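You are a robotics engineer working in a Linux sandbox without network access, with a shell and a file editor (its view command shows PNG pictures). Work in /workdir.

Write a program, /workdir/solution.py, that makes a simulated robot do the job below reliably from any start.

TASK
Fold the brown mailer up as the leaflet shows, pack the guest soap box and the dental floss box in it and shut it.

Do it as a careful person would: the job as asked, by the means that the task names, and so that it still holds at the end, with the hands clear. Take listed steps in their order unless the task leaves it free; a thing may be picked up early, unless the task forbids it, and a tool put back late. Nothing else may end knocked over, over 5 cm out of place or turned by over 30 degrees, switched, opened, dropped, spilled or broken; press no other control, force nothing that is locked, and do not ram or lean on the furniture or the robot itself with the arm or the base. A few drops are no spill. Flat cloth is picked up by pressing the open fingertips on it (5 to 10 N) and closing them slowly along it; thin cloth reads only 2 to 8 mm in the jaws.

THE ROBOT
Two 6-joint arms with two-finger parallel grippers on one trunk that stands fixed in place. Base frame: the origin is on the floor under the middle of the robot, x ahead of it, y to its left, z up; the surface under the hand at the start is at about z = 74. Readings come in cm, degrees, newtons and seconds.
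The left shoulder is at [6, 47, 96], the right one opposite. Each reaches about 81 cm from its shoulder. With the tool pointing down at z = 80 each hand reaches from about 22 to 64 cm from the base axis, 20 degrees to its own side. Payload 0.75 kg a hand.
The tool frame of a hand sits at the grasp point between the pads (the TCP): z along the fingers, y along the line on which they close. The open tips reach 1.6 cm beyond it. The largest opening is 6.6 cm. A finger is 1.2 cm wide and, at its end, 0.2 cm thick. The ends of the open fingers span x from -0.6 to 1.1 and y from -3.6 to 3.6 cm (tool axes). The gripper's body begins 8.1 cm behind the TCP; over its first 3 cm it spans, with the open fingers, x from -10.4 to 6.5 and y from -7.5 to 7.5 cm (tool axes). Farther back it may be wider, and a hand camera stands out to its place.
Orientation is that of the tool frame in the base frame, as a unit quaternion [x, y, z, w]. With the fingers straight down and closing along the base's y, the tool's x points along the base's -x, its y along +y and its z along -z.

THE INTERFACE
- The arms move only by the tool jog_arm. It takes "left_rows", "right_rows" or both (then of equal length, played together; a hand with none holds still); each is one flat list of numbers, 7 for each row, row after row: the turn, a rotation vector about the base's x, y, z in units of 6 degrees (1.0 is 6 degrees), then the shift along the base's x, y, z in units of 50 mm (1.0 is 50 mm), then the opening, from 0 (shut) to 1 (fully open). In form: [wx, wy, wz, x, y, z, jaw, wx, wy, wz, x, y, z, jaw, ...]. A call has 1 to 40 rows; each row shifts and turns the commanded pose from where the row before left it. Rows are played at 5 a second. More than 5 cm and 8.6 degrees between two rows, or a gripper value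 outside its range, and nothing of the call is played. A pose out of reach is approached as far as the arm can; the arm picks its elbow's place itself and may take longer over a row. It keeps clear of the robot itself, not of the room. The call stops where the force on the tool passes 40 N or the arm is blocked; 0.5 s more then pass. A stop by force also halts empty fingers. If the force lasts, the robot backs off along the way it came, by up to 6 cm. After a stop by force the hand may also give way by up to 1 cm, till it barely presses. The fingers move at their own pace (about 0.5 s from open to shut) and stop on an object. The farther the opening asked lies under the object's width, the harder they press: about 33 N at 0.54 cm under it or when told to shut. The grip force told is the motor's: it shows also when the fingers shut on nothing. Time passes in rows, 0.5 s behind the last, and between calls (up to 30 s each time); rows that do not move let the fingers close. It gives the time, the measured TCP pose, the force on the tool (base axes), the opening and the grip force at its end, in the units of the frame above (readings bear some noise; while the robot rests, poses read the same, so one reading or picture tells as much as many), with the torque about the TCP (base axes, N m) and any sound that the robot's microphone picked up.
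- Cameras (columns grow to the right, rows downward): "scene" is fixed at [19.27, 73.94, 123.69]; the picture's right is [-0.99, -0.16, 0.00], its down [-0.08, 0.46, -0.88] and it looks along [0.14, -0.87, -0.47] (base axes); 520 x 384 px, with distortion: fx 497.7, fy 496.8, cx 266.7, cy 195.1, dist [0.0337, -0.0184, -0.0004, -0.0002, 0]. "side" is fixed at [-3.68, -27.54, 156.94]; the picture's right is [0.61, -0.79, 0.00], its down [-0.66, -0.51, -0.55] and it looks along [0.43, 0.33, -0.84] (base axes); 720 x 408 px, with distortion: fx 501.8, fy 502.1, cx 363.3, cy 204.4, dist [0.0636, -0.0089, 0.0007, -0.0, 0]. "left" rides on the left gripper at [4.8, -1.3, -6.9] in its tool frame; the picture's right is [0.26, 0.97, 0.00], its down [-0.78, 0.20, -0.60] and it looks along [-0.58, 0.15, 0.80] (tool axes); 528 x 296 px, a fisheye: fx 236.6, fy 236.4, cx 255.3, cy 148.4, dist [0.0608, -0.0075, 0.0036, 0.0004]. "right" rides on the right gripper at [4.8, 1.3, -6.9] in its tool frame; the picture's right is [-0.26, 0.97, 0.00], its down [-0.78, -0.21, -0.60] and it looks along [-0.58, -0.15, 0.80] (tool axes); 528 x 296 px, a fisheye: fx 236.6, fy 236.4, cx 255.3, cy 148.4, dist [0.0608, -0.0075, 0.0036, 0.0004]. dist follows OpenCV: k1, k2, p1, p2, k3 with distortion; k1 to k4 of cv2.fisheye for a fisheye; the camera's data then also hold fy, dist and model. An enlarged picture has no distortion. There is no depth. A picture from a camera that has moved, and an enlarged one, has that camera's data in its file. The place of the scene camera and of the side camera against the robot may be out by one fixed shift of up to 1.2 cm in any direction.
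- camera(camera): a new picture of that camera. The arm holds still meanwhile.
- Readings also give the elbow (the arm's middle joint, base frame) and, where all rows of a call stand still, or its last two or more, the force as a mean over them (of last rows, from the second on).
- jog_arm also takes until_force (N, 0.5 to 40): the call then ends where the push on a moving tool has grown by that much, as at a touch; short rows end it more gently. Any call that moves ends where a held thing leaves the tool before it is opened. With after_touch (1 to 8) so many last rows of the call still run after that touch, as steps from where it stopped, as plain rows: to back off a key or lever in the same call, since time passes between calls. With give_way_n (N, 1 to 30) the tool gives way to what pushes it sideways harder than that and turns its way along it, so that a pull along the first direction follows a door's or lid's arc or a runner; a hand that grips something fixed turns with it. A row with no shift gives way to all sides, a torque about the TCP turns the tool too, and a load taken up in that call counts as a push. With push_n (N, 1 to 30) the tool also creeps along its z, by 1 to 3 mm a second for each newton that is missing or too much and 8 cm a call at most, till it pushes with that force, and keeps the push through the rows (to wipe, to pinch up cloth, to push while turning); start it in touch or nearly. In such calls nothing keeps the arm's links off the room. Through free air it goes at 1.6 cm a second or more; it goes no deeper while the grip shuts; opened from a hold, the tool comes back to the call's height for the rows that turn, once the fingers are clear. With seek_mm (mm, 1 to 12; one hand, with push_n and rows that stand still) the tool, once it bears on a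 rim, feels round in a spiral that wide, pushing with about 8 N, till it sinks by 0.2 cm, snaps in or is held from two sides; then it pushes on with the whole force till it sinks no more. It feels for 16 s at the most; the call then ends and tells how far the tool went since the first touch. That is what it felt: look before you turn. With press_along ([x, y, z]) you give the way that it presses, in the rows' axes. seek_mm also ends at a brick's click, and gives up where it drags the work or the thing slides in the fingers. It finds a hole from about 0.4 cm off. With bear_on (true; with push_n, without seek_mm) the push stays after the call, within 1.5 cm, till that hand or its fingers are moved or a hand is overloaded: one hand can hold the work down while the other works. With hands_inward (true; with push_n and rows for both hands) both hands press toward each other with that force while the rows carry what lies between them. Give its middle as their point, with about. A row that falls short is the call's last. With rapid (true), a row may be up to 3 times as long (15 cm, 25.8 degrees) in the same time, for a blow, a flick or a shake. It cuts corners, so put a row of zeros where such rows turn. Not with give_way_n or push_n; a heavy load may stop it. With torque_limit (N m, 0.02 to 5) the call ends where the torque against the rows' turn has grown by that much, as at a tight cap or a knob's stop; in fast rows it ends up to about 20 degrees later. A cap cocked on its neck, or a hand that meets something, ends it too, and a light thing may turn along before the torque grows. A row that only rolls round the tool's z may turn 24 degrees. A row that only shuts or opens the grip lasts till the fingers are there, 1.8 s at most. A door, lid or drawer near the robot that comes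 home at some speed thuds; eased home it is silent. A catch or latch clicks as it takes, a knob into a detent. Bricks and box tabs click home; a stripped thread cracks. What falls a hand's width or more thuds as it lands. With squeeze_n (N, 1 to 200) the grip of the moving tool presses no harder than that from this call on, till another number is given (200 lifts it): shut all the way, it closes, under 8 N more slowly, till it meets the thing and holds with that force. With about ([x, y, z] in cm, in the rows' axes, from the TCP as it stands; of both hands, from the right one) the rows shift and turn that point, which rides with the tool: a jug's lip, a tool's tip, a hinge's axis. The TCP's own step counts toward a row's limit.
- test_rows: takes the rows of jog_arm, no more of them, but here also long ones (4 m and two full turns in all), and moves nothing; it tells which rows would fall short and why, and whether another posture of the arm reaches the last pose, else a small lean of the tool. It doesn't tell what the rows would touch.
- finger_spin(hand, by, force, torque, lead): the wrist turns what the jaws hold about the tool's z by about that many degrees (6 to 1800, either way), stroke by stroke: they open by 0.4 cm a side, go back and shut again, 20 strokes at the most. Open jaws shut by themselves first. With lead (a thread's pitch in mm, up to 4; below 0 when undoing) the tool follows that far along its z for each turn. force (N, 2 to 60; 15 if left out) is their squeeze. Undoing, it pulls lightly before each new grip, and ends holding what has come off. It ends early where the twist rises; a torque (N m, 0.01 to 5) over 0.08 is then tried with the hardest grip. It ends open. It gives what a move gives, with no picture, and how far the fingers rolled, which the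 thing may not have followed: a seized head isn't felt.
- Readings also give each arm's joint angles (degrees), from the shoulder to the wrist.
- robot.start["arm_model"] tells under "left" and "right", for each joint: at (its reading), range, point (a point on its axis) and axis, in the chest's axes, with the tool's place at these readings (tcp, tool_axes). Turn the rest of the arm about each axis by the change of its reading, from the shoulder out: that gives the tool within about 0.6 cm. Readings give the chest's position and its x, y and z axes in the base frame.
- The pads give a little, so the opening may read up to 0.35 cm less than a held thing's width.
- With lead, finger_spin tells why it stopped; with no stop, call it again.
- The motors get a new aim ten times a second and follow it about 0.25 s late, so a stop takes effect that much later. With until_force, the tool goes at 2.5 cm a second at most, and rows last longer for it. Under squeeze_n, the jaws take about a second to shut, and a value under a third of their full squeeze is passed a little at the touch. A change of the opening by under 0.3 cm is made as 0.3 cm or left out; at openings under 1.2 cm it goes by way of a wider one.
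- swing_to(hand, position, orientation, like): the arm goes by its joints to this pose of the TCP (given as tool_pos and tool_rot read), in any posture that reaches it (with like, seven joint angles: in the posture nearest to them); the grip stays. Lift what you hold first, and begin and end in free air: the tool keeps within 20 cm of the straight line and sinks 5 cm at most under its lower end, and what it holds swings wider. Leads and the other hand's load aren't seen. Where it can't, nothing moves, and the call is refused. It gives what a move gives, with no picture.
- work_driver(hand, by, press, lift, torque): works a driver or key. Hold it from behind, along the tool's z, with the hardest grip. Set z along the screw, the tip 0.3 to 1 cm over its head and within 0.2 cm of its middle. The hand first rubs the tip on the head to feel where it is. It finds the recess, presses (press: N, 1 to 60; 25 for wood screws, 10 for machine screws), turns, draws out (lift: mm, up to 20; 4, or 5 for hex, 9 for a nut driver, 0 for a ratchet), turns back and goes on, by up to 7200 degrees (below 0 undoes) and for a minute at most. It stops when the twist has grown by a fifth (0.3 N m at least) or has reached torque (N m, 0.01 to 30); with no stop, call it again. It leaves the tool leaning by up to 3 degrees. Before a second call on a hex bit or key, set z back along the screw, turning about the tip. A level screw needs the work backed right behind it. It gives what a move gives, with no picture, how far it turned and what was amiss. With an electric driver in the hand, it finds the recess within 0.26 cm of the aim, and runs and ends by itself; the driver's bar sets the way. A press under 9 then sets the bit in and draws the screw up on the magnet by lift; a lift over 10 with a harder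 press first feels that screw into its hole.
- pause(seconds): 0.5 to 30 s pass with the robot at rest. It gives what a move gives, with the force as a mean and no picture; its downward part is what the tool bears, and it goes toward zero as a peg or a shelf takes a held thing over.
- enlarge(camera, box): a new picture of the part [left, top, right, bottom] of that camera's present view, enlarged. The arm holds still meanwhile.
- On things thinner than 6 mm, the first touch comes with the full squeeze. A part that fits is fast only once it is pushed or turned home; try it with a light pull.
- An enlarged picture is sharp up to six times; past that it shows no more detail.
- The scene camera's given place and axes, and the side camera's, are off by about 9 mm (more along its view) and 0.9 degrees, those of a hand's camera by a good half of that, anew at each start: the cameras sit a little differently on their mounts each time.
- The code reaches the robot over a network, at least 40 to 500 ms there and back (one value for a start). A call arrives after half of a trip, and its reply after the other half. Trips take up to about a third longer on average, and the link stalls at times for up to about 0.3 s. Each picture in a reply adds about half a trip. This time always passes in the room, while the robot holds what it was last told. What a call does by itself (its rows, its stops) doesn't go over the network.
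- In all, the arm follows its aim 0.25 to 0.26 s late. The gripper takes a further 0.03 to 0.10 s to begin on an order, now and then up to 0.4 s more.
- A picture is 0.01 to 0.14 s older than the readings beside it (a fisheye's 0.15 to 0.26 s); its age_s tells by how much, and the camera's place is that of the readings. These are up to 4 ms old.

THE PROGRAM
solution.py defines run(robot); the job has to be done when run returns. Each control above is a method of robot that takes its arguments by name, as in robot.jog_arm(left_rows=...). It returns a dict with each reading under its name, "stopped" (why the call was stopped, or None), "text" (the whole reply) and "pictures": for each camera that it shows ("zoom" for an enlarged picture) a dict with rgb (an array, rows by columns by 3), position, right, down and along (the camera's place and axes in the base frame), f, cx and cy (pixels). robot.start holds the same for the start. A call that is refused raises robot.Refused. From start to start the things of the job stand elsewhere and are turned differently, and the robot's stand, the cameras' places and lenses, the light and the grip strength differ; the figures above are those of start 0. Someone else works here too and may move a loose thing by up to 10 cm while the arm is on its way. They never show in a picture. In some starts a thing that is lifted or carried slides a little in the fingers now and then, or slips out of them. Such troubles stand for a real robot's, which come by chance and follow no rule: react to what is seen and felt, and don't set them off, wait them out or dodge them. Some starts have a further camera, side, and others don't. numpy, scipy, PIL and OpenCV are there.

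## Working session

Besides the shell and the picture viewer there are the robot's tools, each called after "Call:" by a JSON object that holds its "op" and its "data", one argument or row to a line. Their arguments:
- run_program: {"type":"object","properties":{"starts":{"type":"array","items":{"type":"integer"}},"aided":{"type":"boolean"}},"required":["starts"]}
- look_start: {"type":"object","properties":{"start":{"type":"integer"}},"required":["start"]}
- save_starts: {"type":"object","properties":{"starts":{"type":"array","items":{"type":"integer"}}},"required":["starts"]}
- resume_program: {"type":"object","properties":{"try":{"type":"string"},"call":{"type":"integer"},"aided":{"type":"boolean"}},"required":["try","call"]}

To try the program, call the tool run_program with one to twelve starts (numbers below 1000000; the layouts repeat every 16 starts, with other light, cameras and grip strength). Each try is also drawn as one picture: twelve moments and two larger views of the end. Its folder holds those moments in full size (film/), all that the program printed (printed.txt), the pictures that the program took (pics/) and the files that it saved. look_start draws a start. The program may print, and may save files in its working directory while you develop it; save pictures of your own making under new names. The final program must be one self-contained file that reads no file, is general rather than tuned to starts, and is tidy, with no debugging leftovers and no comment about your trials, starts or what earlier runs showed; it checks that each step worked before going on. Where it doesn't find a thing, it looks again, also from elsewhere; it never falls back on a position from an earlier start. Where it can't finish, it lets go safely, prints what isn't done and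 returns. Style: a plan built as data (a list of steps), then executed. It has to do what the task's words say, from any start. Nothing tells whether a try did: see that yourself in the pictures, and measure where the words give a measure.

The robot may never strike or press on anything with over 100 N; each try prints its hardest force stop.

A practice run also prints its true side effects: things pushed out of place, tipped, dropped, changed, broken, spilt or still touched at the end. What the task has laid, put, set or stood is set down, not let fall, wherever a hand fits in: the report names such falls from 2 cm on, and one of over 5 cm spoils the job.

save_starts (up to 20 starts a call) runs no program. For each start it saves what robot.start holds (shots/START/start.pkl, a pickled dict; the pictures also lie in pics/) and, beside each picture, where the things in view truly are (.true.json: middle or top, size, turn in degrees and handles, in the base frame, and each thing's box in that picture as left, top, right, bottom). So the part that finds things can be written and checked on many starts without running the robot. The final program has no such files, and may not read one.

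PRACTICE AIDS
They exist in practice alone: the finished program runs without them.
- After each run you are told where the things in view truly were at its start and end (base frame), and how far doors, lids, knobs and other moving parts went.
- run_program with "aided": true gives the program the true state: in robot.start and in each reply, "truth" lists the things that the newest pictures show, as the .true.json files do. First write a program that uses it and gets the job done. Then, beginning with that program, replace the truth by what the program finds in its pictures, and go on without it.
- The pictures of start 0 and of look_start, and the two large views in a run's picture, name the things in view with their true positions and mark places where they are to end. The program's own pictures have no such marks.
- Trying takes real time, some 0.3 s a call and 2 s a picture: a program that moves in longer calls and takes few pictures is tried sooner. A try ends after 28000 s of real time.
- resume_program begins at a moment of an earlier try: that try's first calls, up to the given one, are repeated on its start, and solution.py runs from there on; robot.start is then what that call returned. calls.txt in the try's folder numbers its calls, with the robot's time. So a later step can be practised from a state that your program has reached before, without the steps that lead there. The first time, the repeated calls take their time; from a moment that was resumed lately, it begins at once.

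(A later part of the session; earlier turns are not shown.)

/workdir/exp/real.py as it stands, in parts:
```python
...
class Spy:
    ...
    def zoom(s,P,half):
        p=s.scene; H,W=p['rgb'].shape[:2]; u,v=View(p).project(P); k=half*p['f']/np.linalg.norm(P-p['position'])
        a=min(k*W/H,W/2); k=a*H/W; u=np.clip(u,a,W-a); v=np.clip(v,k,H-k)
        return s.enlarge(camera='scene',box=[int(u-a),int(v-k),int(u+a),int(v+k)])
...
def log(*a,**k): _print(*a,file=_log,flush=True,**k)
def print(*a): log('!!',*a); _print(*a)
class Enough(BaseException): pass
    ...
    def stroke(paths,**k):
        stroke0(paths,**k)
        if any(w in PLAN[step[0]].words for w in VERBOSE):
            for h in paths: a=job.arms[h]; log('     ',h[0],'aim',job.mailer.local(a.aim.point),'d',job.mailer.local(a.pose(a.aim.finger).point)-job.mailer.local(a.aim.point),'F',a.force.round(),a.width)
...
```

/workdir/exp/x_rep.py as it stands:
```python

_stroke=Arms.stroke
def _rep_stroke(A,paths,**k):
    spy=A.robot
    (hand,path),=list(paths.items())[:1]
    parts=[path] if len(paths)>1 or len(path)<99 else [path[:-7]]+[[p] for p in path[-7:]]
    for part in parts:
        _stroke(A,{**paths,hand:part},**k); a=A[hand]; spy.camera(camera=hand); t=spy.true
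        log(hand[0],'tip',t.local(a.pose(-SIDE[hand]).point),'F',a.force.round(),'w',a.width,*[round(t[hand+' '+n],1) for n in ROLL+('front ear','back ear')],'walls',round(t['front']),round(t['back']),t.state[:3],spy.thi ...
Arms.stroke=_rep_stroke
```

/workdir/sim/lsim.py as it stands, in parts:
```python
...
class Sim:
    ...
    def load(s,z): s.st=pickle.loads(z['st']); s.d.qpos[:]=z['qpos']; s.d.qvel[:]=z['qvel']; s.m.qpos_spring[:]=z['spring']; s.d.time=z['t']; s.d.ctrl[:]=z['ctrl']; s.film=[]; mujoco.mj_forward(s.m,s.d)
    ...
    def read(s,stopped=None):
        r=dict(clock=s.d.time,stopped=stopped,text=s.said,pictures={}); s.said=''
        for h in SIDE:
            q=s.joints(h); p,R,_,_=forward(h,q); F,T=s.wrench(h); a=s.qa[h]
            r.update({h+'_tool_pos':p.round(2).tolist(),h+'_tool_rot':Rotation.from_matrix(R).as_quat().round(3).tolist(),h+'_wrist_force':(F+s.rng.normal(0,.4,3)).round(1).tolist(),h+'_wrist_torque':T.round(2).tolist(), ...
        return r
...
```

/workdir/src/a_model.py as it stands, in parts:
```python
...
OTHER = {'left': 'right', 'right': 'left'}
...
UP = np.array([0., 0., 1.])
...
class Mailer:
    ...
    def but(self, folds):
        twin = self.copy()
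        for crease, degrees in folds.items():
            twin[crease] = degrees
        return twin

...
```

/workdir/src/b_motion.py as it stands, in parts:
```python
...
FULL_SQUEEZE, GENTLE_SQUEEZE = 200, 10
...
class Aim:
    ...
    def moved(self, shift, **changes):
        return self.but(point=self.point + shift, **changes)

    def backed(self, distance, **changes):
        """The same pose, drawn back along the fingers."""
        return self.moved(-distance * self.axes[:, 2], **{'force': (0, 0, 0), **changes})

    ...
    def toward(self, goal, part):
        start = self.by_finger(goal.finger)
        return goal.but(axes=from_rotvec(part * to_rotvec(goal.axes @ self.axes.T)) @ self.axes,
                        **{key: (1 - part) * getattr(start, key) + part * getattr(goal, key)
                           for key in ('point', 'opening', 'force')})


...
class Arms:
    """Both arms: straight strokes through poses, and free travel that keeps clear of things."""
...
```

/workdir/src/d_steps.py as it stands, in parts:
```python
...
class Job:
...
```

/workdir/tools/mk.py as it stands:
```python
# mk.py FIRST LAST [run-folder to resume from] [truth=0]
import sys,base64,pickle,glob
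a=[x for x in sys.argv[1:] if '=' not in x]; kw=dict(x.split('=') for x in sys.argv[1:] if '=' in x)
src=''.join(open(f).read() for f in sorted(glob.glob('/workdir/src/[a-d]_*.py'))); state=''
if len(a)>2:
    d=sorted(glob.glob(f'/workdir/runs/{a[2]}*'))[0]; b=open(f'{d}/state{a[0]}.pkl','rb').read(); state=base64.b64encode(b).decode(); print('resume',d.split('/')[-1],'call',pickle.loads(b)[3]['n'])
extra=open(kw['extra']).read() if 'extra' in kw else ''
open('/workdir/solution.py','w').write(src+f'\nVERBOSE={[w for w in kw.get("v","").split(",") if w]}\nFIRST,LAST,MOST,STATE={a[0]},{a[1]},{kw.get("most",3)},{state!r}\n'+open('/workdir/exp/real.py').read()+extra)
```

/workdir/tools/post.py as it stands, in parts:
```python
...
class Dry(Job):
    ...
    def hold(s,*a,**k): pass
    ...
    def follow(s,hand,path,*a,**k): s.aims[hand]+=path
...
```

```bash
cd /workdir && cut -c1-170 runs/080*/log.txt
```

```text
r tip [ -1.18 -18.86   3.63] F [-5. -3.  4.] w 0.0 42.1 1.4 8.4 86.8 87.0 walls 90 89 [40.3  0.2  0. ] 0
      r aim [ -0.8  -18.64   3.85] d [-0.08  0.01 -0.22] F [-5. -3.  4.] 0.0
r tip [ -1.13 -18.88   3.81] F [ 0. -1. -6.] w 0.0 42.1 1.4 8.4 86.8 87.0 walls 90 89 [40.3  0.2  0. ] 0
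      r aim [ -0.8  -18.64   3.85] d [-0.03 -0.01 -0.04] F [ 0. -1. -6.] 0.0
r tip [-0.83 -8.23  2.27] F [ 6. 10.  0.] w 0.84 90.1 67.6 112.4 89.6 89.6 walls 90 89 [40.4  0.3  0. ] 0
      r aim [-0.8 -8.5  2. ] d [0.31 0.18 0.26] F [ 6. 10.  0.] 0.84
r tip [-1.13 -8.19  3.69] F [ 6. 11.  0.] w 0.8 90.3 62.5 117.2 89.8 89.8 walls 90 89 [40.4  0.2  0. ] 0
      r aim [-0.8 -8.5  3.8] d [ 0.01  0.14 -0.11] F [ 6. 11.  0.] 0.8
   TXT call 399 heard: click
r tip [-0.96 -8.18  3.4 ] F [ -9. -10.  26.] w 0.88 90.3 79.6 100.8 89.8 89.8 walls 90 89 [40.4  0.3  0. ] 0
      r aim [-0.8 -8.7  2. ] d [0.18 0.41 1.4 ] F [ -9. -10.  26.] 0.88
r tip [-0.96 -8.18  3.4 ] F [-8. -9. 28.] w 0.88 90.3 79.6 100.8 89.8 89.8 walls 90 89 [40.4  0.3  0. ] 0
      r aim [-0.8 -8.7  2. ] d [0.18 0.41 1.4 ] F [-8. -9. 28.] 0.88
r tip [-3.47 -7.68  7.18] F [ 4.  8. -4.] w 1.96 89.6 79.2 99.9 89.5 89.4 walls 90 89 [40.4  0.3  0. ] 0
      r aim [-3.34 -8.2   7.41] d [ 0.19 -0.14 -0.23] F [ 4.  8. -4.] 1.96
r tip [ -0.92 -12.62  10.79] F [ 5.  7. -3.] w 0.0 89.6 79.2 99.9 89.5 89.4 walls 90 89 [40.4  0.3  0. ] 0
      r aim [ -0.8 -12.   11. ] d [ 0.24 -0.29 -0.21] F [ 5.  7. -3.] 0.0
      err M -0.2 -0.3 0.2 | lt=8 li=-9 rt=10 ri=-11 share 0.81
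#26 [23] roll right side in t833 c410 M 40.2 -0.0 0.2 | front=90 back=88 lbe=89 lfe=89 lo=89 lt=89 li=89 rbe=89 rfe=89 ro=89 rt=89 ri=89 
```

```bash
cd /workdir && cat > tools/clicks.py <<'EOF'
import glob,re,sys,pickle
for pre in sys.argv[1:]:
  for d in sorted(glob.glob(f'/workdir/runs/{pre}*')):
    out=[];cl=[]; R=pickle.load(open(d+'/views.pkl','rb'))
    for l in open(d+'/log.txt'):
        m=re.match(r'\s+TXT call (\d+) heard: click',l)
        if m: cl.append(int(m[1]))
        m=re.match(r'#\d+ \[\d+\] (.*?) t\d+ c(\d+)',l)
        if m:
            if m[1].startswith('roll'):
                s=m[1].split()[1]; t=[r['things'] for r in R if r['call']<=int(m[2])][-1]
                out.append(f"{s[0]} {[c-int(m[2]) for c in cl]} top {t[s+' wall top']['now']}")
            elif cl: out.append(m[1]+' CLICK')
            cl=[]
    print(d.split('/')[-1],*out,sep=' | ')
EOF
python3 tools/clicks.py 072 073 079; diff keep/src_072/d_steps.py keep/src_078/d_steps.py
```

```text
072_start2 | l [-6] top 81.8 | r [-6] top 80.1
072_start4 | l [-5] top 86.2 | r [-6] top 82.0
072_start5 | l [] top 50.9 | l [-6] top 81.5 | r [-6] top 80.7
072_start7 | l [-6] top 81.1 | r [-6] top 82.9
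073_start1 | l [-6] top 81.6 | r [-6] top 81.4
073_start10 | l [-6] top 80.8 | r [-6] top 80.3
073_start3 | l [] top 50.7 | l [] top 70.0 | l [-6] top 80.5 | r [] top 51.8 | r [-6] top 80.5
073_start6 | l [-6] top 82.4 | r [-6] top 80.6
073_start8 | l [-6] top 81.4 | r [] top 50.3 | r [-6] top 80.2
073_start9 | l [-5] top 93.8 | r [-6] top 82.1
079_start11 | l [-9] top 79.1 | r [-7] top 81.7
079_start12 | l [-7] top 81.5 | r [-9] top 77.0
079_start13 | l [-7] top 80.8 | r [-7] top 80.7
079_start14 | l [-7] top 82.3 | r [-7] top 80.2
079_start15 | l [-7] top 81.5 | r [] top 69.9 | r [] top 49.5 | r [] top 51.2 | r [-5] top 88.3
079_start16 | l [-7] top 81.9 | r [-7] top 80.7
535,536c535,536
<             path += [on(90, 130, 3.4, 80), on(90, 142, 4.4, 86), on(90, 152, 4.6)]
<         pinch = at(8.5, 1.7, finger=0, rows=4)
---
>             path += [on(90, 130, 3.4, 80), on(90, 142, 4.4, 88), at(5.8, 1.8, 95, opening=3.8)]
>         pinch = at(8.5, 2, finger=0, rows=6)
539c539
<         self.follow(hand, path + [on(90, 165, 4.3), pinch, pinch], 1)
---
>         self.follow(hand, path + [at(6.2, 1.6, 99, opening=3.6, rows=3), pinch, pinch.but(rows=2)], 1)
546,550c546,551
<         self.arms.stroke({hand: [at(8, z, opening=2.2) for z in (2, 3.7)]})
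<         arm.squeeze = SLIDING_SQUEEZE
<         self.arms.stroke({hand: 2 * [at(8.5, 3.7)] + 2 * [at(8.5, 2, force=-6 * UP, rows=4)]})
<         arm.squeeze = FULL_SQUEEZE
<         self.arms.stroke({hand: [at(8, 2.2, opening=2.2), at(8, 2.2, opening=2.2).backed(5.8)]})
---
>         high, low, free = at(8.5, 3.8, rows=5), at(8.7, 2, force=-5 * UP, rows=4), at(8.2, 2.2, opening=2)
>         for squeeze, path in [(FULL_SQUEEZE, [free, at(8.35, 3.6, 98, opening=2), high, high.but(rows=2)]),
>                               (9, [high.but(rows=1), low, low]), (5, [low]),
>                               (FULL_SQUEEZE, [free, free.but(rows=2), free.backed(5.8)])]:
>             arm.squeeze = squeeze
>             self.arms.stroke({hand: path})
```

```bash
cd /workdir && cat exp/x_rep.py > exp/x_top.py && cat >> exp/x_top.py <<'EOF'

_roll=Job.roll_side
def roll_side(self,hand):
    self.hold(OTHER[hand],'clamp')
    at=partial(self.over_side,hand,finger=0,rows=3)
    over=at(8.25,7.3,opening=0.35)
    self.follow(hand,[over.backed(5),over],1)
    press=over.moved(-1.2*UP,force=-15*UP,rows=2)
    self.arms.stroke({hand:[press,press.but(rows=4)]})
    self.robot.zoom(self.mailer.at(0,-8.5,6),4)
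    self.arms.stroke({hand:[over,over.backed(4)]})
    if 'click' not in self.arms.heard:
        at=partial(self.over_side,hand)
        self.follow(hand,[at(4.5,z,opening=5.5) for z in (9,7)],1)
        for z in (5.5,4,3,2): self.arms.stroke({hand:[at(4.5,z,opening=5.5)]})
    raise Enough()
Job.roll_side=roll_side
EOF
python3 tools/mk.py 26 23 079_start15 most=1 extra=exp/x_top.py
```

```text
resume 079_start15 call 403
```

Call:
{"op": "resume_program", "data": {
  "try": "079_start15",
  "call": 403,
  "aided": true
}}

```text
start 15: the program ran to its end; ended at 875 s after 33 calls; force stops 1, the hardest at 40 N; side effects: none; picture: runs/081_start15/film.png
truly, at the start (base frame, cm): brown mailer middle [37.5, -8.0, 74.1], turned -113.0 degrees; guest soap box middle [44.5, 18.0, 74.9], turned -41.0 degrees; brown mailer inside top [37.9, -8.1, 74.3], turned -113.0 degrees; dental floss box middle [40.9, -38.6, 74.8], turned 140.0 degrees; brown mailer right lid wing middle [48.4, -23.2, 74.1], turned to 0.0 degrees (shut 90.0, open 0.0); brown mailer right back ear middle [40.6, -20.9, 74.1], turned to 0.0 degrees (shut 90.0, open 0.0); brown mailer right inner wall middle [30.5, -24.7, 74.1], turned to -0.0 degrees (shut 90.0, open 0.0); brown mailer right wall top middle [31.7, -21.8, 74.1], turned to -0.0 degrees (shut 90.0, open 0.0); brown mailer left front ear middle [34.4, 5.0, 74.1], turned to -0.0 degrees (shut 90.0, open 0.0); brown mailer right outer wall middle [32.9, -18.8, 74.1], turned to -0.0 degrees (shut 90.0, open 0.0); brown mailer lid middle [52.2, -14.2, 74.1], turned to -0.0 degrees (shut 90.0, open 0.0); brown mailer tuck flap middle [59.1, -17.1, 74.1], turned to -0.0 degrees (shut 90.0, open 0.0); brown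 mailer front wall middle [30.1, -4.8, 74.1], turned to 0.0 degrees (shut 90.0, open 0.0); brown mailer left outer wall middle [42.1, 2.9, 74.1], turned to -0.0 degrees (shut 90.0, open 0.0); brown mailer back wall middle [44.9, -11.1, 74.1], turned to -0.0 degrees (shut 90.0, open 0.0); brown mailer left wall top middle [43.3, 5.8, 74.1], turned to -0.0 degrees (shut 90.0, open 0.0)
truly, at the end (base frame, cm): brown mailer middle [40.7, 0.6, 74.1], turned -88.0 degrees; guest soap box middle [43.8, 34.4, 74.9], turned -23.0 degrees; brown mailer inside top [41.1, 0.7, 74.3], turned -88.0 degrees; dental floss box middle [40.9, -38.6, 74.8], turned 140.0 degrees; brown mailer left lid wing middle [45.9, 10.6, 85.0], turned to 0.1 degrees (shut 90.0, open 0.0); brown mailer right wall top middle [41.1, -12.2, 78.6], turned to 52.9 degrees (shut 90.0, open 0.0); brown mailer right inner wall middle [41.0, -9.8, 80.3], turned to 52.1 degrees (shut 90.0, open 0.0); brown mailer right lid wing middle [46.4, -9.0, 85.0], turned to 0.7 degrees (shut 90.0, open 0.0); brown mailer left wall top middle [40.5, 9.2, 80.0], turned to 81.5 degrees (shut 90.0, open 0.0); brown mailer left outer wall middle [40.5, 9.5, 77.1], turned to 89.6 degrees (shut 90.0, open 0.0); brown mailer right outer wall middle [41.1, -10.3, 76.2], turned to 44.9 degrees (shut 90.0, open 0.0); brown mailer left front ear middle [37.6, 9.1, 76.9], turned to 89.4 degrees (shut 90.0, open 0.0); brown mailer left inner wall middle [40.5, 8.8, 77.2], turned to 97.7 degrees (shut 90.0, open 0.0); brown mailer right front ear middle [38.1, -8.1, 76.9], turned to 86.5 degrees (shut 90.0, open 0.0); brown mailer right back ear middle [44.0, -7.9, 77.0], turned to 86.1 degrees (shut 90.0, open 0.0); brown mailer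 tuck flap middle [46.4, 0.8, 92.5], turned to 0.0 degrees (shut 90.0, open 0.0)
truly, parts that move: brown mailer right lid wing turns from 90 (shut) to 0 (open) degrees: 0 at the start, 0 to 0.8 on the way, 0.7 at the end; brown mailer right back ear turns from 90 (shut) to 0 (open) degrees: 0 at the start, 0 to 93.1 on the way, 86.1 at the end; brown mailer right inner wall turns from 90 (shut) to 0 (open) degrees: -0 at the start, -0 to 118.9 on the way, 52.1 at the end; brown mailer right wall top turns from 90 (shut) to 0 (open) degrees: -0 at the start, -0 to 84.9 on the way, 52.9 at the end; brown mailer left front ear turns from 90 (shut) to 0 (open) degrees: -0 at the start, -0 to 89.4 on the way, 89.4 at the end; brown mailer right outer wall turns from 90 (shut) to 0 (open) degrees: -0 at the start, -0 to 90.4 on the way, 44.9 at the end; brown mailer lid turns from 90 (shut) to 0 (open) degrees: -0 at the start, -0.6 to -0 on the way, -0.5 at the end; brown mailer tuck flap turns from 90 (shut) to 0 (open) degrees: -0 at the start, -0 to -0 on the way, 0 at the end
Trouble with "roll the right side in": stopped in row 2 (right hand): the force on the tool passed its limit at 40 N (the readings are from after the stop); the commanded pose is now the measured one
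```

```bash
cd /workdir && cut -c1-170 runs/081*/log.txt; ls runs/081*/pics/*.png | sed 's/.*\///' | tr '\n' ' '
```

```text
r tip [-1.19 -8.56  7.14] F [-5. -6.  3.] w 0.28 89.6 69.9 106.0 89.5 89.4 walls 90 89 [40.5  0.3  0. ] 0
r tip [-1.04 -8.51  7.08] F [-2. -4.  1.] w 0.28 89.6 69.9 105.9 89.5 89.4 walls 90 89 [40.5  0.3  0. ] 0
r tip [-1.05 -8.54  7.17] F [ 1. -0. -5.] w 0.28 51.9 49.3 67.3 86.8 87.0 walls 90 89 [40.5  0.3  0. ] 0
r tip [-1.19 -8.69  6.21] F [-5. -3. 28.] w 0.2 51.3 51.2 69.4 91.9 92.0 walls 90 89 [40.5  0.3  0. ] 0
r tip [-2.85 -8.61 10.71] F [ 5.  8. -5.] w 0.28 51.3 51.2 67.3 86.8 87.0 walls 90 89 [40.5  0.3  0. ] 0
r tip [-1.05 -5.09  6.79] F [0. 2. 3.] w 5.48 51.3 51.2 67.3 86.8 87.0 walls 90 89 [40.5  0.3  0. ] 0
r tip [-1.11 -4.93  6.82] F [-2. -7.  1.] w 5.48 51.3 51.2 67.3 86.8 87.0 walls 90 89 [40.5  0.3  0. ] 0
r tip [-1.14 -4.83  6.99] F [-2. -3. -2.] w 5.48 51.3 51.2 67.3 86.8 87.0 walls 90 89 [40.5  0.3  0. ] 0
r tip [-1.08 -4.84  6.01] F [-2. -2. 10.] w 5.52 50.5 55.8 64.6 86.8 87.1 walls 90 89 [40.5  0.3  0. ] 0
r tip [-1.02 -4.74  5.84] F [-9. -9. 27.] w 5.6 48.1 83.4 34.5 86.8 87.4 walls 90 89 [40.6  0.5  1. ] 0
   STOP call 428 stopped in row 2 (right hand): the force on the tool passed its limit at 40 N (the readings are from after the stop); the commanded pose is now the measu
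!! Trouble with "roll the right side in": stopped in row 2 (right hand): the force on the tool passed its limit at 40 N (the readings are from after the stop); the comman
l tip [-4.27  6.24 10.52] F [ 5. -5. -5.] w 2.16 89.6 81.5 97.7 89.4 89.4 walls 90 89 [40.8  0.6  2. ] 0
r tip [-4.   -4.31 12.99] F [ 2.  3. -4.] w 6.6 48.4 52.9 52.1 86.5 87.4 walls 90 89 [40.7  0.6  2. ] 0
      err M -0.1 -0.2 -0.8 | lbe=-9 lfe=-7 lt=8 li=-8 rt=-9 ri=9 share 0.75
#27 [23] roll right side in t874 c436 M 40.6 0.4 1.2 | front=92 back=90 lbe=81 lfe=82 lo=91 lt=89 li=90 rbe=83 rfe=84 ro=47 rt=44 ri=61 UNDONE
455_right.png 456_scene.png 459_right.png 461_right.png 463_right.png 465_right.png 466_zoom.png 468_right.png 471_right.png 473_right.png 475_right.png 477_right.png 479_right.png 482_left.png 484_right.png 487_left.png 488_right.png 
```

```bash
cd /workdir && grep -h "tip\|click" runs/077*/log.txt | cut -c1-100 | head -24; echo; grep -h "tip\|click" runs/076*/log.txt | cut -c1-100 | head -20
```

```text
l tip [ 0.03 18.29  3.98] F [-5.  3.  4.] w 0.0 42.6 1.4 6.4 85.8 87.6 walls 87 85 [42.6 -1.6  1. ] 
l tip [ 0.16 18.31  3.86] F [-6.  3.  4.] w 0.0 42.6 1.4 6.4 85.8 87.6 walls 87 85 [42.6 -1.6  1. ] 
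l tip [0.19 7.8  2.54] F [ 8. -9.  0.] w 0.82 90.1 67.4 112.5 89.6 89.6 walls 87 86 [42.7 -1.7  1. ]
l tip [-0.19  7.76  3.74] F [  7. -11.  -6.] w 0.82 90.3 62.9 116.8 89.8 89.8 walls 87 85 [42.7 -1.7
   TXT call 462 heard: click
l tip [-0.03  7.66  3.1 ] F [-7.  8. 21.] w 0.89 90.4 80.9 99.4 90.0 90.0 walls 87 87 [42.8 -1.7  1.
l tip [-0.03  7.66  3.09] F [-6.  7. 20.] w 0.89 90.4 80.9 99.4 90.0 90.0 walls 87 88 [42.8 -1.7  1.
l tip [-2.76  7.    7.43] F [ 5. -8. -4.] w 1.98 89.6 80.3 98.9 89.4 89.4 walls 88 88 [42.8 -1.7  1.
l tip [-0.17 11.78 11.11] F [ 6. -8. -3.] w 0.0 89.6 80.3 98.9 89.4 89.4 walls 88 88 [42.8 -1.7  1. 
r tip [-3.57 -6.12 10.81] F [ 5.  6. -5.] w 3.04 5.0 1.0 1.1 80.3 85.2 walls 88 88 [42.8 -1.7  1. ] 
l tip [-3.3   2.3   4.36] F [-6.  6.  2.] w 3.0 89.6 80.3 98.9 89.4 89.4 walls 88 88 [42.8 -1.7  1. 
l tip [-3.17  2.2   4.07] F [-5.  6.  3.] w 3.0 89.6 80.3 98.9 89.4 89.4 walls 88 88 [42.8 -1.7  1. 
l tip [-4.23  2.27  4.  ] F [-2.  3. 12.] w 0.23 89.6 80.3 98.9 89.4 89.4 walls 90 88 [42.6 -1.8  1.
r tip [ -2.   -19.08   6.34] F [-5. -2.  3.] w 6.6 5.0 1.0 1.0 80.3 85.2 walls 90 88 [42.6 -1.8  1. 
r tip [ -1.73 -18.98   6.44] F [-2. -1. -0.] w 6.6 5.0 1.0 1.0 80.3 85.2 walls 90 88 [42.6 -1.8  1. 
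r tip [ -1.78 -18.86   6.55] F [ 6.  1. -7.] w 6.6 5.0 1.0 1.0 80.3 85.2 walls 90 88 [42.6 -1.8  1. 
r tip [-1.56 -5.99 15.04] F [-6. -5.  4.] w 6.6 84.3 6.3 5.3 88.9 88.9 walls 89 88 [42.6 -1.7  1. ] 
r tip [ -2.2  -16.83  13.06] F [ 6.  2. -5.] w 6.6 44.4 1.4 1.4 89.0 88.9 walls 89 88 [42.6 -1.7  1.
r tip [ -0.38 -19.53   3.61] F [-6. -2.  4.] w 0.0 44.4 1.4 1.4 87.3 85.4 walls 90 88 [42.6 -1.7  1.
r tip [ -0.27 -19.21   3.76] F [-2. -1.  0.] w 0.0 44.4 1.4 1.4 87.3 85.4 walls 90 88 [42.6 -1.7  1.
r tip [-0.19 -8.57  2.29] F [4. 6. 0.] w 0.82 89.8 73.9 106.3 89.5 89.5 walls 90 88 [42.7 -1.6  1. ]
r tip [-0.36 -8.51  3.29] F [ 7. 10. -1.] w 0.82 90.0 69.8 110.3 89.5 89.5 walls 90 88 [42.6 -1.7  1
   TXT call 514 heard: click
r tip [-0.15 -8.52  2.15] F [-1.  0. 13.] w 0.89 90.0 81.8 98.6 89.5 89.5 walls 90 88 [42.7 -1.6  1.

l tip [ 0.1  18.34  3.97] F [-5.  3.  4.] w 0.0 42.6 1.4 6.4 85.8 87.6 walls 87 85 [42.6 -1.6  1. ] 
l tip [ 0.15 18.26  3.9 ] F [-6.  3.  4.] w 0.0 42.6 1.4 6.4 85.8 87.6 walls 87 85 [42.6 -1.6  1. ] 
l tip [-0.07  7.78  2.34] F [ 6. -9. -0.] w 0.86 90.0 69.1 110.9 89.5 89.5 walls 87 86 [42.7 -1.7  1
l tip [-0.15  6.67  3.7 ] F [ 3. -3. -5.] w 2.18 89.5 70.3 105.1 89.4 89.4 walls 87 86 [42.7 -1.7  1
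l tip [-0.18  7.46  2.46] F [-1.  1. 13.] w 1.16 89.6 70.8 104.9 89.4 89.4 walls 87 86 [42.7 -1.6  1
l tip [-0.41  7.61  1.89] F [-2.  2.  6.] w 1.02 89.8 70.3 108.4 89.5 89.5 walls 87 86 [42.7 -1.6  1
l tip [-2.71  6.84  7.13] F [  5. -10.  -5.] w 2.15 89.8 69.6 108.8 89.5 89.5 walls 87 86 [42.7 -1.6
l tip [-0.23  7.87  7.41] F [-4.  6.  0.] w 0.26 89.8 69.6 108.7 89.5 89.5 walls 87 86 [42.7 -1.6  1
l tip [-0.12  7.75  7.38] F [-5.  9.  2.] w 0.26 89.8 69.6 108.6 89.5 89.5 walls 87 86 [42.7 -1.6  1
l tip [-0.21  7.88  6.95] F [ 1. -1. -6.] w 0.26 89.7 70.2 107.3 89.4 89.4 walls 87 86 [42.7 -1.6  1
l tip [-0.06 11.71 10.72] F [ 6. -8. -2.] w 0.0 89.7 70.0 107.3 89.4 89.4 walls 87 86 [42.7 -1.6  1.
```

```bash
cd /workdir && cat exp/x_rep.py > exp/x_top.py && cat >> exp/x_top.py <<'EOF'

_take=Arms.take
def take(A,reply): _take(A,reply); A.last=reply
Arms.take=take
def latch_side(self, hand):
    at, arm = partial(self.over_side, hand, finger=0, rows=3), self.arms[hand]
    high, low, free = at(8.5, 3.8, rows=5), at(8.7, 2, force=-5 * UP, rows=4), at(8.2, 2.2, opening=2)
    for squeeze, path in [(FULL_SQUEEZE, [free, at(8.35, 3.6, 98, opening=2), high, high.but(rows=2)]),
                          (4, [high.but(rows=3)]), (4, [high.toward(low,.33)]), (4,[high.toward(low,.66)]), (4,[low]), (3, [low]), (2, [low]), (1, [low]),
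                          (FULL_SQUEEZE, [free, free.but(rows=2), free.backed(5.8)])]:
        arm.squeeze = squeeze
        self.arms.stroke({hand: path}); log('   sq',squeeze,self.arms.last[hand+'_gripper_force'])
    raise Enough()
Job.latch_side=latch_side
EOF
python3 tools/mk.py 25 23 079_start15 most=1 extra=exp/x_top.py
```

```text
resume 079_start15 call 387
```

Call:
{"op": "resume_program", "data": {
  "try": "079_start15",
  "call": 387,
  "aided": true
}}

```text
start 15: the program ran to its end; ended at 836 s after 27 calls; force stops 0; side effects: order box front is still touched; picture: runs/082_start15/film.png
truly, at the start (base frame, cm): brown mailer middle [37.5, -8.0, 74.1], turned -113.0 degrees; guest soap box middle [44.5, 18.0, 74.9], turned -41.0 degrees; brown mailer inside top [37.9, -8.1, 74.3], turned -113.0 degrees; dental floss box middle [40.9, -38.6, 74.8], turned 140.0 degrees; brown mailer right lid wing middle [48.4, -23.2, 74.1], turned to 0.0 degrees (shut 90.0, open 0.0); brown mailer right back ear middle [40.6, -20.9, 74.1], turned to 0.0 degrees (shut 90.0, open 0.0); brown mailer right inner wall middle [30.5, -24.7, 74.1], turned to -0.0 degrees (shut 90.0, open 0.0); brown mailer right wall top middle [31.7, -21.8, 74.1], turned to -0.0 degrees (shut 90.0, open 0.0); brown mailer left front ear middle [34.4, 5.0, 74.1], turned to -0.0 degrees (shut 90.0, open 0.0); brown mailer right outer wall middle [32.9, -18.8, 74.1], turned to -0.0 degrees (shut 90.0, open 0.0); brown mailer lid middle [52.2, -14.2, 74.1], turned to -0.0 degrees (shut 90.0, open 0.0); brown mailer tuck flap middle [59.1, -17.1, 74.1], turned to -0.0 degrees (shut 90.0, open 0.0); brown mailer front wall middle [30.1, -4.8, 74.1], turned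 to 0.0 degrees (shut 90.0, open 0.0); brown mailer left outer wall middle [42.1, 2.9, 74.1], turned to -0.0 degrees (shut 90.0, open 0.0); brown mailer back wall middle [44.9, -11.1, 74.1], turned to -0.0 degrees (shut 90.0, open 0.0); brown mailer left wall top middle [43.3, 5.8, 74.1], turned to -0.0 degrees (shut 90.0, open 0.0)
truly, at the end (base frame, cm): brown mailer middle [40.6, 0.3, 74.2], turned -91.0 degrees; brown mailer inside top [41.0, 0.3, 74.3], turned -91.0 degrees; dental floss box middle [40.9, -38.6, 74.8], turned 140.0 degrees; brown mailer front wall middle [35.4, 0.3, 77.0], turned to 89.9 degrees (shut 90.0, open 0.0); brown mailer right wall top middle [40.5, -8.2, 80.1], turned to 72.3 degrees (shut 90.0, open 0.0); brown mailer right front ear middle [37.6, -8.2, 76.9], turned to 89.5 degrees (shut 90.0, open 0.0); brown mailer right inner wall middle [40.5, -7.8, 77.3], turned to 106.6 degrees (shut 90.0, open 0.0); brown mailer right outer wall middle [40.5, -8.5, 77.1], turned to 89.8 degrees (shut 90.0, open 0.0); brown mailer left inner wall middle [40.6, 8.4, 77.2], turned to 97.7 degrees (shut 90.0, open 0.0); brown mailer left wall top middle [40.6, 8.8, 80.0], turned to 81.5 degrees (shut 90.0, open 0.0); brown mailer left outer wall middle [40.6, 9.1, 77.1], turned to 89.6 degrees (shut 90.0, open 0.0); brown mailer right back ear middle [43.4, -8.2, 77.0], turned to 89.5 degrees (shut 90.0, open 0.0); brown mailer left back ear middle [43.6, 8.8, 77.0], turned to 89.4 degrees (shut 90.0, open 0.0); brown mailer right lid wing middle [45.9, -9.6, 85.0], turned to 0.8 degrees (shut 90.0, open 0.0); brown mailer back wall middle [45.8, 0.2, 77.1], turned to 88.6 degrees (shut 90.0, open 0.0); brown mailer lid middle [46.0, 0.2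, 85.0], turned to -0.5 degrees (shut 90.0, open 0.0)
truly, parts that move: brown mailer right lid wing turns from 90 (shut) to 0 (open) degrees: 0 at the start, 0 to 0.8 on the way, 0.8 at the end; brown mailer right back ear turns from 90 (shut) to 0 (open) degrees: 0 at the start, 0 to 90 on the way, 89.5 at the end; brown mailer right inner wall turns from 90 (shut) to 0 (open) degrees: -0 at the start, -0 to 117.7 on the way, 106.6 at the end; brown mailer right wall top turns from 90 (shut) to 0 (open) degrees: -0 at the start, -0 to 72.3 on the way, 72.3 at the end; brown mailer left front ear turns from 90 (shut) to 0 (open) degrees: -0 at the start, -0 to -0 on the way, -0 at the end; brown mailer right outer wall turns from 90 (shut) to 0 (open) degrees: -0 at the start, -0 to 90.4 on the way, 89.8 at the end; brown mailer lid turns from 90 (shut) to 0 (open) degrees: -0 at the start, -0.6 to -0 on the way, -0.5 at the end; brown mailer tuck flap turns from 90 (shut) to 0 (open) degrees: -0 at the start, -0 to -0 on the way, -0 at the end
```

```bash
cd /workdir && cut -c1-120 runs/082*/log.txt
```

```text
r tip [ -1.24 -18.87   3.56] F [-5. -3.  4.] w 0.0 42.1 1.4 8.4 86.8 87.0 walls 90 89 [40.3  0.2  0. ] 0
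r tip [ -1.06 -18.82   3.78] F [ 0.  1. -6.] w 0.0 42.1 1.4 8.4 86.8 87.0 walls 90 89 [40.3  0.2  0. ] 0
   STOP call 394 stopped in row 40 (right hand): the held thing left the tool; the commanded pose is now the measured on
r tip [-0.87 -8.22  2.27] F [ 4.  7. -2.] w 0.8 90.1 66.1 113.9 89.6 89.6 walls 90 89 [40.5  0.2 -1. ] 0
r tip [-1.28 -8.22  3.32] F [ 6. 11. -7.] w 0.8 90.3 62.0 117.7 89.8 89.8 walls 90 89 [40.4  0.1 -1. ] 1
   sq 200 22.5
r tip [-1.29 -8.23  3.32] F [ 6. 11. -7.] w 0.8 90.3 62.0 117.7 89.8 89.8 walls 90 89 [40.4  0.1 -1. ] 1
   sq 4 22.3
r tip [-1.27 -8.21  3.29] F [-2. -0.  9.] w 0.8 90.4 62.0 117.7 89.8 89.8 walls 90 89 [40.4  0.1 -1. ] 0
   sq 4 23.1
r tip [-1.07 -8.2   3.22] F [-5. -2. 20.] w 0.8 90.3 62.5 117.2 89.8 89.8 walls 90 89 [40.4  0.2 -1. ] 0
   sq 4 22.4
r tip [-1.13 -8.19  3.2 ] F [-7. -6. 25.] w 0.8 90.4 63.4 116.3 89.8 89.9 walls 90 89 [40.5  0.3  0. ] 0
   sq 4 22.9
r tip [-1.14 -8.19  3.2 ] F [-7. -8. 25.] w 0.8 90.3 64.0 115.8 89.8 89.8 walls 90 89 [40.5  0.3  0. ] 0
   sq 3 23.2
r tip [-1.14 -8.2   3.19] F [-7. -8. 25.] w 0.8 90.3 64.4 115.4 89.7 89.7 walls 90 89 [40.5  0.3  0. ] 0
   sq 2 23.0
r tip [-1.13 -8.2   3.19] F [-6. -7. 25.] w 0.8 90.2 64.7 115.1 89.7 89.7 walls 90 89 [40.5  0.3  0. ] 0
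   sq 1 22.8
r tip [-3.75 -7.74  6.91] F [ 6.  8. -5.] w 2.04 89.8 72.3 106.6 89.5 89.5 walls 90 89 [40.6  0.3 -1. ] 0
   sq 200 0.0
```

```bash
cd /workdir && python3 - <<'EOF'
s=open('exp/x_top.py').read()
a=s.index("(4, [high.but(rows=3)])"); b=s.index("(FULL_SQUEEZE, [free, free.but")
s=s[:a]+"(9,[high.but(rows=1,opening=.45),high.but(rows=3,opening=.45)]),(9,[high.toward(low,.33).but(opening=.45)]),(9,[high.toward(low,.66).but(opening=.45)]),(9,[low.but(opening=.45)]),(5,[low.but(rows=1),low]),\n"+s[b:]
open('exp/x_top.py','w').write(s)
EOF
python3 tools/mk.py 25 23 079_start15 most=1 extra=exp/x_top.py
```

```text
resume 079_start15 call 387
```

Call:
{"op": "resume_program", "data": {
  "try": "079_start15",
  "call": 387,
  "aided": true
}}

```text
start 15: the program ran to its end; ended at 833 s after 25 calls; force stops 0; side effects: order box front is still touched; picture: runs/083_start15/film.png
truly, at the start (base frame, cm): brown mailer middle [37.5, -8.0, 74.1], turned -113.0 degrees; guest soap box middle [44.5, 18.0, 74.9], turned -41.0 degrees; brown mailer inside top [37.9, -8.1, 74.3], turned -113.0 degrees; dental floss box middle [40.9, -38.6, 74.8], turned 140.0 degrees; brown mailer right lid wing middle [48.4, -23.2, 74.1], turned to 0.0 degrees (shut 90.0, open 0.0); brown mailer right back ear middle [40.6, -20.9, 74.1], turned to 0.0 degrees (shut 90.0, open 0.0); brown mailer right inner wall middle [30.5, -24.7, 74.1], turned to -0.0 degrees (shut 90.0, open 0.0); brown mailer right wall top middle [31.7, -21.8, 74.1], turned to -0.0 degrees (shut 90.0, open 0.0); brown mailer left front ear middle [34.4, 5.0, 74.1], turned to -0.0 degrees (shut 90.0, open 0.0); brown mailer right outer wall middle [32.9, -18.8, 74.1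], turned to -0.0 degrees (shut 90.0, open 0.0); brown mailer lid middle [52.2, -14.2, 74.1], turned to -0.0 degrees (shut 90.0, open 0.0); brown mailer tuck flap middle [59.1, -17.1, 74.1], turned to -0.0 degrees (shut 90.0, open 0.0); brown mailer front wall middle [30.1, -4.8, 74.1], turned to 0.0 degrees (shut 90.0, open 0.0); brown mailer left outer wall middle [42.1, 2.9, 74.1], turned to -0.0 degrees (shut 90.0, open 0.0); brown mailer back wall middle [44.9, -11.1, 74.1], turned to -0.0 degrees (shut 90.0, open 0.0); brown mailer left wall top middle [43.3, 5.8, 74.1], turned to -0.0 degrees (shut 90.0, open 0.0)
truly, at the end (base frame, cm): brown mailer middle [40.7, 0.3, 74.2], turned -90.0 degrees; brown mailer inside top [41.1, 0.3, 74.3], turned -90.0 degrees; dental floss box middle [40.9, -38.6, 74.8], turned 140.0 degrees; brown mailer front wall middle [35.5, 0.3, 77.0], turned to 89.7 degrees (shut 90.0, open 0.0); brown mailer right wall top middle [40.6, -8.2, 80.0], turned to 76.9 degrees (shut 90.0, open 0.0); brown mailer right front ear middle [37.7, -8.2, 76.9], turned to 89.5 degrees (shut 90.0, open 0.0); brown mailer right inner wall middle [40.6, -7.8, 77.3], turned to 102.2 degrees (shut 90.0, open 0.0); brown mailer left inner wall middle [40.7, 8.5, 77.2], turned to 97.7 degrees (shut 90.0, open 0.0); brown mailer right outer wall middle [40.6, -8.5, 77.1], turned to 89.7 degrees (shut 90.0, open 0.0); brown mailer left wall top middle [40.7, 8.8, 80.0], turned to 81.5 degrees (shut 90.0, open 0.0); brown mailer left outer wall middle [40.7, 9.2, 77.1], turned to 89.6 degrees (shut 90.0, open 0.0); brown mailer right back ear middle [43.6, -8.2, 77.0], turned to 89.5 degrees (shut 90.0, open 0.0); brown mailer left back ear middle [43.7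, 8.8, 77.0], turned to 89.4 degrees (shut 90.0, open 0.0); brown mailer right lid wing middle [46.0, -9.5, 85.0], turned to 0.8 degrees (shut 90.0, open 0.0); brown mailer back wall middle [45.9, 0.3, 77.1], turned to 88.6 degrees (shut 90.0, open 0.0); brown mailer lid middle [46.1, 0.3, 85.0], turned to -0.6 degrees (shut 90.0, open 0.0)
truly, parts that move: brown mailer right lid wing turns from 90 (shut) to 0 (open) degrees: 0 at the start, 0 to 0.8 on the way, 0.8 at the end; brown mailer right back ear turns from 90 (shut) to 0 (open) degrees: 0 at the start, 0 to 89.8 on the way, 89.5 at the end; brown mailer right inner wall turns from 90 (shut) to 0 (open) degrees: -0 at the start, -0 to 109.5 on the way, 102.2 at the end; brown mailer right wall top turns from 90 (shut) to 0 (open) degrees: -0 at the start, -0 to 79.2 on the way, 76.9 at the end; brown mailer left front ear turns from 90 (shut) to 0 (open) degrees: -0 at the start, -0 to -0 on the way, -0 at the end; brown mailer right outer wall turns from 90 (shut) to 0 (open) degrees: -0 at the start, -0 to 90.3 on the way, 89.7 at the end; brown mailer lid turns from 90 (shut) to 0 (open) degrees: -0 at the start, -0.6 to -0 on the way, -0.6 at the end; brown mailer tuck flap turns from 90 (shut) to 0 (open) degrees: -0 at the start, -0 to -0 on the way, -0 at the end
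```

```bash
cd /workdir && cut -c1-75 runs/083*/log.txt
```

```text
r tip [ -1.23 -18.85   3.64] F [-5. -3.  4.] w 0.0 42.1 1.4 8.4 86.8 87.0 w
r tip [ -1.06 -18.92   3.69] F [ 0.  0. -4.] w 0.0 42.1 1.4 8.4 86.8 87.0 w
r tip [ -1.08 -18.92   3.83] F [-1. -1. -6.] w 0.0 42.1 1.4 8.4 86.8 87.0 w
   STOP call 396 stopped in row 40 (right hand): the held thing left the to
r tip [-0.79 -8.15  2.41] F [4. 8. 1.] w 0.84 89.7 77.7 102.7 89.5 89.5 wal
r tip [-1.37 -8.17  3.2 ] F [ 6. 12. -2.] w 0.84 90.0 70.6 109.5 89.5 89.5 
   sq 200 22.1
r tip [-1.38 -8.18  3.2 ] F [ 5. 11. -2.] w 0.84 90.0 70.6 109.5 89.5 89.5 
   sq 9 22.3
r tip [-1.4  -8.23  3.18] F [-3. -3.  7.] w 0.84 90.0 70.7 109.4 89.5 89.5 
   sq 9 22.0
r tip [-1.37 -8.16  3.14] F [-5. -3. 19.] w 0.84 90.1 70.7 109.4 89.6 89.6 
   sq 9 22.0
r tip [-1.31 -8.14  3.11] F [-6. -4. 26.] w 0.84 90.3 71.5 108.6 89.8 89.8 
   sq 9 22.0
r tip [-1.3  -8.14  3.09] F [-7. -8. 24.] w 0.84 90.2 73.0 107.2 89.6 89.6 
   sq 5 22.4
r tip [-4.05 -7.57  6.91] F [ 5.  8. -4.] w 2.04 89.7 76.9 102.2 89.5 89.5 
   sq 200 0.0
```

```bash
cd /workdir && cat exp/x_rep.py > exp/x_top.py && cat >> exp/x_top.py <<'EOF'

_take=Arms.take
def take(A,reply): _take(A,reply); A.last=reply
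Arms.take=take
def latch_side(self, hand):
    at, arm = partial(self.over_side, hand, finger=0, rows=3), self.arms[hand]
    high, low, free = at(8.5, 3.8, rows=5), at(8.7, 2, force=-5 * UP, rows=4), at(8.2, 2.2, opening=2)
    def go(*path): self.arms.stroke({hand: list(path)}); log('   ask',round(path[-1].opening,2),self.arms.last[hand+'_gripper_force'])
    go(free, at(8.35, 3.6, 98, opening=2), high, high.but(rows=2))
    w=arm.width-0.06; high=high.but(opening=w,rows=1); low=low.but(opening=w)
    go(high,high.but(rows=3)); go(high.toward(low,.33)); go(high.toward(low,.66)); go(low)
    for w in (0.6,0.7,0.9):
        go(low.but(opening=1.3,force=(0,0,0),rows=1),low.but(opening=1.3,force=(0,0,0),rows=2),low.but(opening=w,force=(0,0,0),rows=1),low.but(opening=w,force=(0,0,0),rows=3))
    raise Enough()
Job.latch_side=latch_side
EOF
python3 tools/mk.py 25 23 079_start15 most=1 extra=exp/x_top.py
```

```text
resume 079_start15 call 387
```

Call:
{"op": "resume_program", "data": {
  "try": "079_start15",
  "call": 387,
  "aided": true
}}

```text
start 15: the program ran to its end; ended at 836 s after 25 calls; force stops 0; side effects: order box front is still touched; order box right side is still touched; order box right inner is still touched; picture: runs/084_start15/film.png
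truly, at the start (base frame, cm): brown mailer middle [37.5, -8.0, 74.1], turned -113.0 degrees; guest soap box middle [44.5, 18.0, 74.9], turned -41.0 degrees; brown mailer inside top [37.9, -8.1, 74.3], turned -113.0 degrees; dental floss box middle [40.9, -38.6, 74.8], turned 140.0 degrees; brown mailer right lid wing middle [48.4, -23.2, 74.1], turned to 0.0 degrees (shut 90.0, open 0.0); brown mailer right back ear middle [40.6, -20.9, 74.1], turned to 0.0 degrees (shut 90.0, open 0.0); brown mailer right inner wall middle [30.5, -24.7, 74.1], turned to -0.0 degrees (shut 90.0, open 0.0); brown mailer right wall top middle [31.7, -21.8, 74.1], turned to -0.0 degrees (shut 90.0, open 0.0); brown mailer left front ear middle [34.4, 5.0, 74.1], turned to -0.0 degrees (shut 90.0, open 0.0); brown mailer right outer wall middle [32.9, -18.8, 74.1], turned to -0.0 degrees (shut 90.0, open 0.0); brown mailer lid middle [52.2, -14.2, 74.1], turned to -0.0 degrees (shut 90.0, open 0.0); brown mailer tuck flap middle [59.1, -17.1, 74.1], turned to -0.0 degrees (shut 90.0, open 0.0); brown mailer front wall middle [30.1, -4.8, 74.1], turned to 0.0 degrees (shut 90.0, open 0.0); brown mailer left outer wall middle [42.1, 2.9, 74.1], turned to -0.0 degrees (shut 90.0, open 0.0); brown mailer back wall middle [44.9, -11.1, 74.1], turned to -0.0 degrees (shut 90.0, open 0.0); brown mailer left wall top middle [43.3, 5.8, 74.1], turned to -0.0 degrees (shut 90.0, open 0.0)
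truly, at the end (base frame, cm): brown mailer middle [40.5, 0.2, 74.2], turned -91.0 degrees; brown mailer inside top [40.9, 0.2, 74.4], turned -91.0 degrees; dental floss box middle [40.9, -38.6, 74.8], turned 140.0 degrees; brown mailer right front ear middle [37.5, -8.3, 77.0], turned to 89.5 degrees (shut 90.0, open 0.0); brown mailer right inner wall middle [40.4, -7.9, 77.4], turned to 104.3 degrees (shut 90.0, open 0.0); brown mailer right outer wall middle [40.4, -8.6, 77.1], turned to 89.7 degrees (shut 90.0, open 0.0); brown mailer right wall top middle [40.4, -8.3, 80.1], turned to 74.7 degrees (shut 90.0, open 0.0); brown mailer front wall middle [35.3, 0.3, 77.0], turned to 89.8 degrees (shut 90.0, open 0.0); brown mailer right back ear middle [43.4, -8.3, 77.1], turned to 89.5 degrees (shut 90.0, open 0.0); brown mailer left inner wall middle [40.6, 8.4, 77.3], turned to 97.7 degrees (shut 90.0, open 0.0); brown mailer left wall top middle [40.5, 8.7, 80.1], turned to 81.5 degrees (shut 90.0, open 0.0); brown mailer left outer wall middle [40.6, 9.1, 77.1], turned to 89.6 degrees (shut 90.0, open 0.0); brown mailer right lid wing middle [45.7, -9.6, 85.1], turned to 0.8 degrees (shut 90.0, open 0.0); brown mailer back wall middle [45.7, 0.2, 77.2], turned to 88.7 degrees (shut 90.0, open 0.0); brown mailer lid middle [45.8, 0.2, 85.1], turned to -0.5 degrees (shut 90.0, open 0.0); brown mailer left lid wing middle [45.9, 10.0, 85.1], turned to 0.1 degrees (shut 90.0, open 0.0)
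truly, parts that move: brown mailer right lid wing turns from 90 (shut) to 0 (open) degrees: 0 at the start, 0 to 0.8 on the way, 0.8 at the end; brown mailer right back ear turns from 90 (shut) to 0 (open) degrees: 0 at the start, 0 to 90 on the way, 89.5 at the end; brown mailer right inner wall turns from 90 (shut) to 0 (open) degrees: -0 at the start, -0 to 118.2 on the way, 104.3 at the end; brown mailer right wall top turns from 90 (shut) to 0 (open) degrees: -0 at the start, -0 to 75 on the way, 74.7 at the end; brown mailer left front ear turns from 90 (shut) to 0 (open) degrees: -0 at the start, -0 to -0 on the way, -0 at the end; brown mailer right outer wall turns from 90 (shut) to 0 (open) degrees: -0 at the start, -0 to 90.4 on the way, 89.7 at the end; brown mailer lid turns from 90 (shut) to 0 (open) degrees: -0 at the start, -0.6 to -0 on the way, -0.5 at the end; brown mailer tuck flap turns from 90 (shut) to 0 (open) degrees: -0 at the start, -0 to -0 on the way, -0 at the end
```

```bash
cd /workdir && cut -c1-75 runs/084*/log.txt
```

```text
r tip [ -1.24 -18.87   3.56] F [-5. -3.  4.] w 0.0 42.1 1.4 8.4 86.8 87.0 w
r tip [ -1.06 -18.82   3.78] F [ 0.  1. -6.] w 0.0 42.1 1.4 8.4 86.8 87.0 w
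   STOP call 394 stopped in row 40 (right hand): the held thing left the to
r tip [-0.89 -8.27  2.37] F [5. 8. 1.] w 0.8 90.1 67.2 112.7 89.6 89.6 wall
r tip [-1.3 -8.2  3.3] F [ 5. 11. -6.] w 0.8 90.4 61.5 118.2 89.9 89.9 wall
   ask 0 21.5
r tip [-1.3 -8.2  3.3] F [ 5. 11. -6.] w 0.8 90.4 61.5 118.2 89.9 89.9 wall
   ask 0.74 21.5
r tip [-1.26 -8.17  3.25] F [-2. -1. 10.] w 0.8 90.4 61.5 118.2 89.9 89.9 w
   ask 0.74 20.8
r tip [-1.09 -8.18  3.2 ] F [-4. -3. 19.] w 0.8 90.4 61.8 117.9 89.9 89.9 w
   ask 0.74 21.4
r tip [-1.19 -8.17  3.2 ] F [-6. -5. 26.] w 0.8 90.4 62.9 116.8 90.0 90.0 w
   ask 0.74 21.3
r tip [-1.4  -8.2   1.88] F [-1. -1.  6.] w 0.84 89.9 73.3 106.9 89.5 89.5 
   ask 0.6 20.5
r tip [-1.44 -8.19  1.88] F [ 1. -1. -0.] w 0.88 89.8 73.7 106.5 89.5 89.5 
   ask 0.7 7.7
r tip [-1.45 -8.19  1.89] F [ 0.  1. -3.] w 0.88 89.8 75.0 105.3 89.5 89.5 
   ask 0.9 18.8
```

```bash
cd /workdir && tools/e <<'EOF'
sub(D,"pinch = at(8.5, 2, finger=0, rows=6)","pinch = at(8.5, 2.7, finger=0, rows=6)")
EOF
cat exp/x_rep.py > exp/x_top.py && cat >> exp/x_top.py <<'EOF'

def latch_side(self, hand):
    at, arm = partial(self.over_side, hand, finger=0, rows=2), self.arms[hand]
    def go(*path): self.arms.stroke({hand: list(path)})
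    for k in range(2):
        for d in (4,8,12,16): go(at(8.5+d*0.02,2.7,90+d,force=-5*UP))
        if 'click' in self.arms.heard: break
        go(at(8.8,2.7,100,opening=2),at(8.6,2.7,90,opening=1.6),at(8.5,2.7,rows=4),at(8.5,2.7))
    free=at(8.5,2.8,96,opening=2.6); go(free,at(8.3,2.8,opening=2.4),at(8.3,2.8,opening=2.4).backed(5.5))
    raise Enough()
Job.latch_side=latch_side
EOF
python3 tools/mk.py 25 23 079_start15 most=1 extra=exp/x_top.py
```

```text
resume 079_start15 call 387
```

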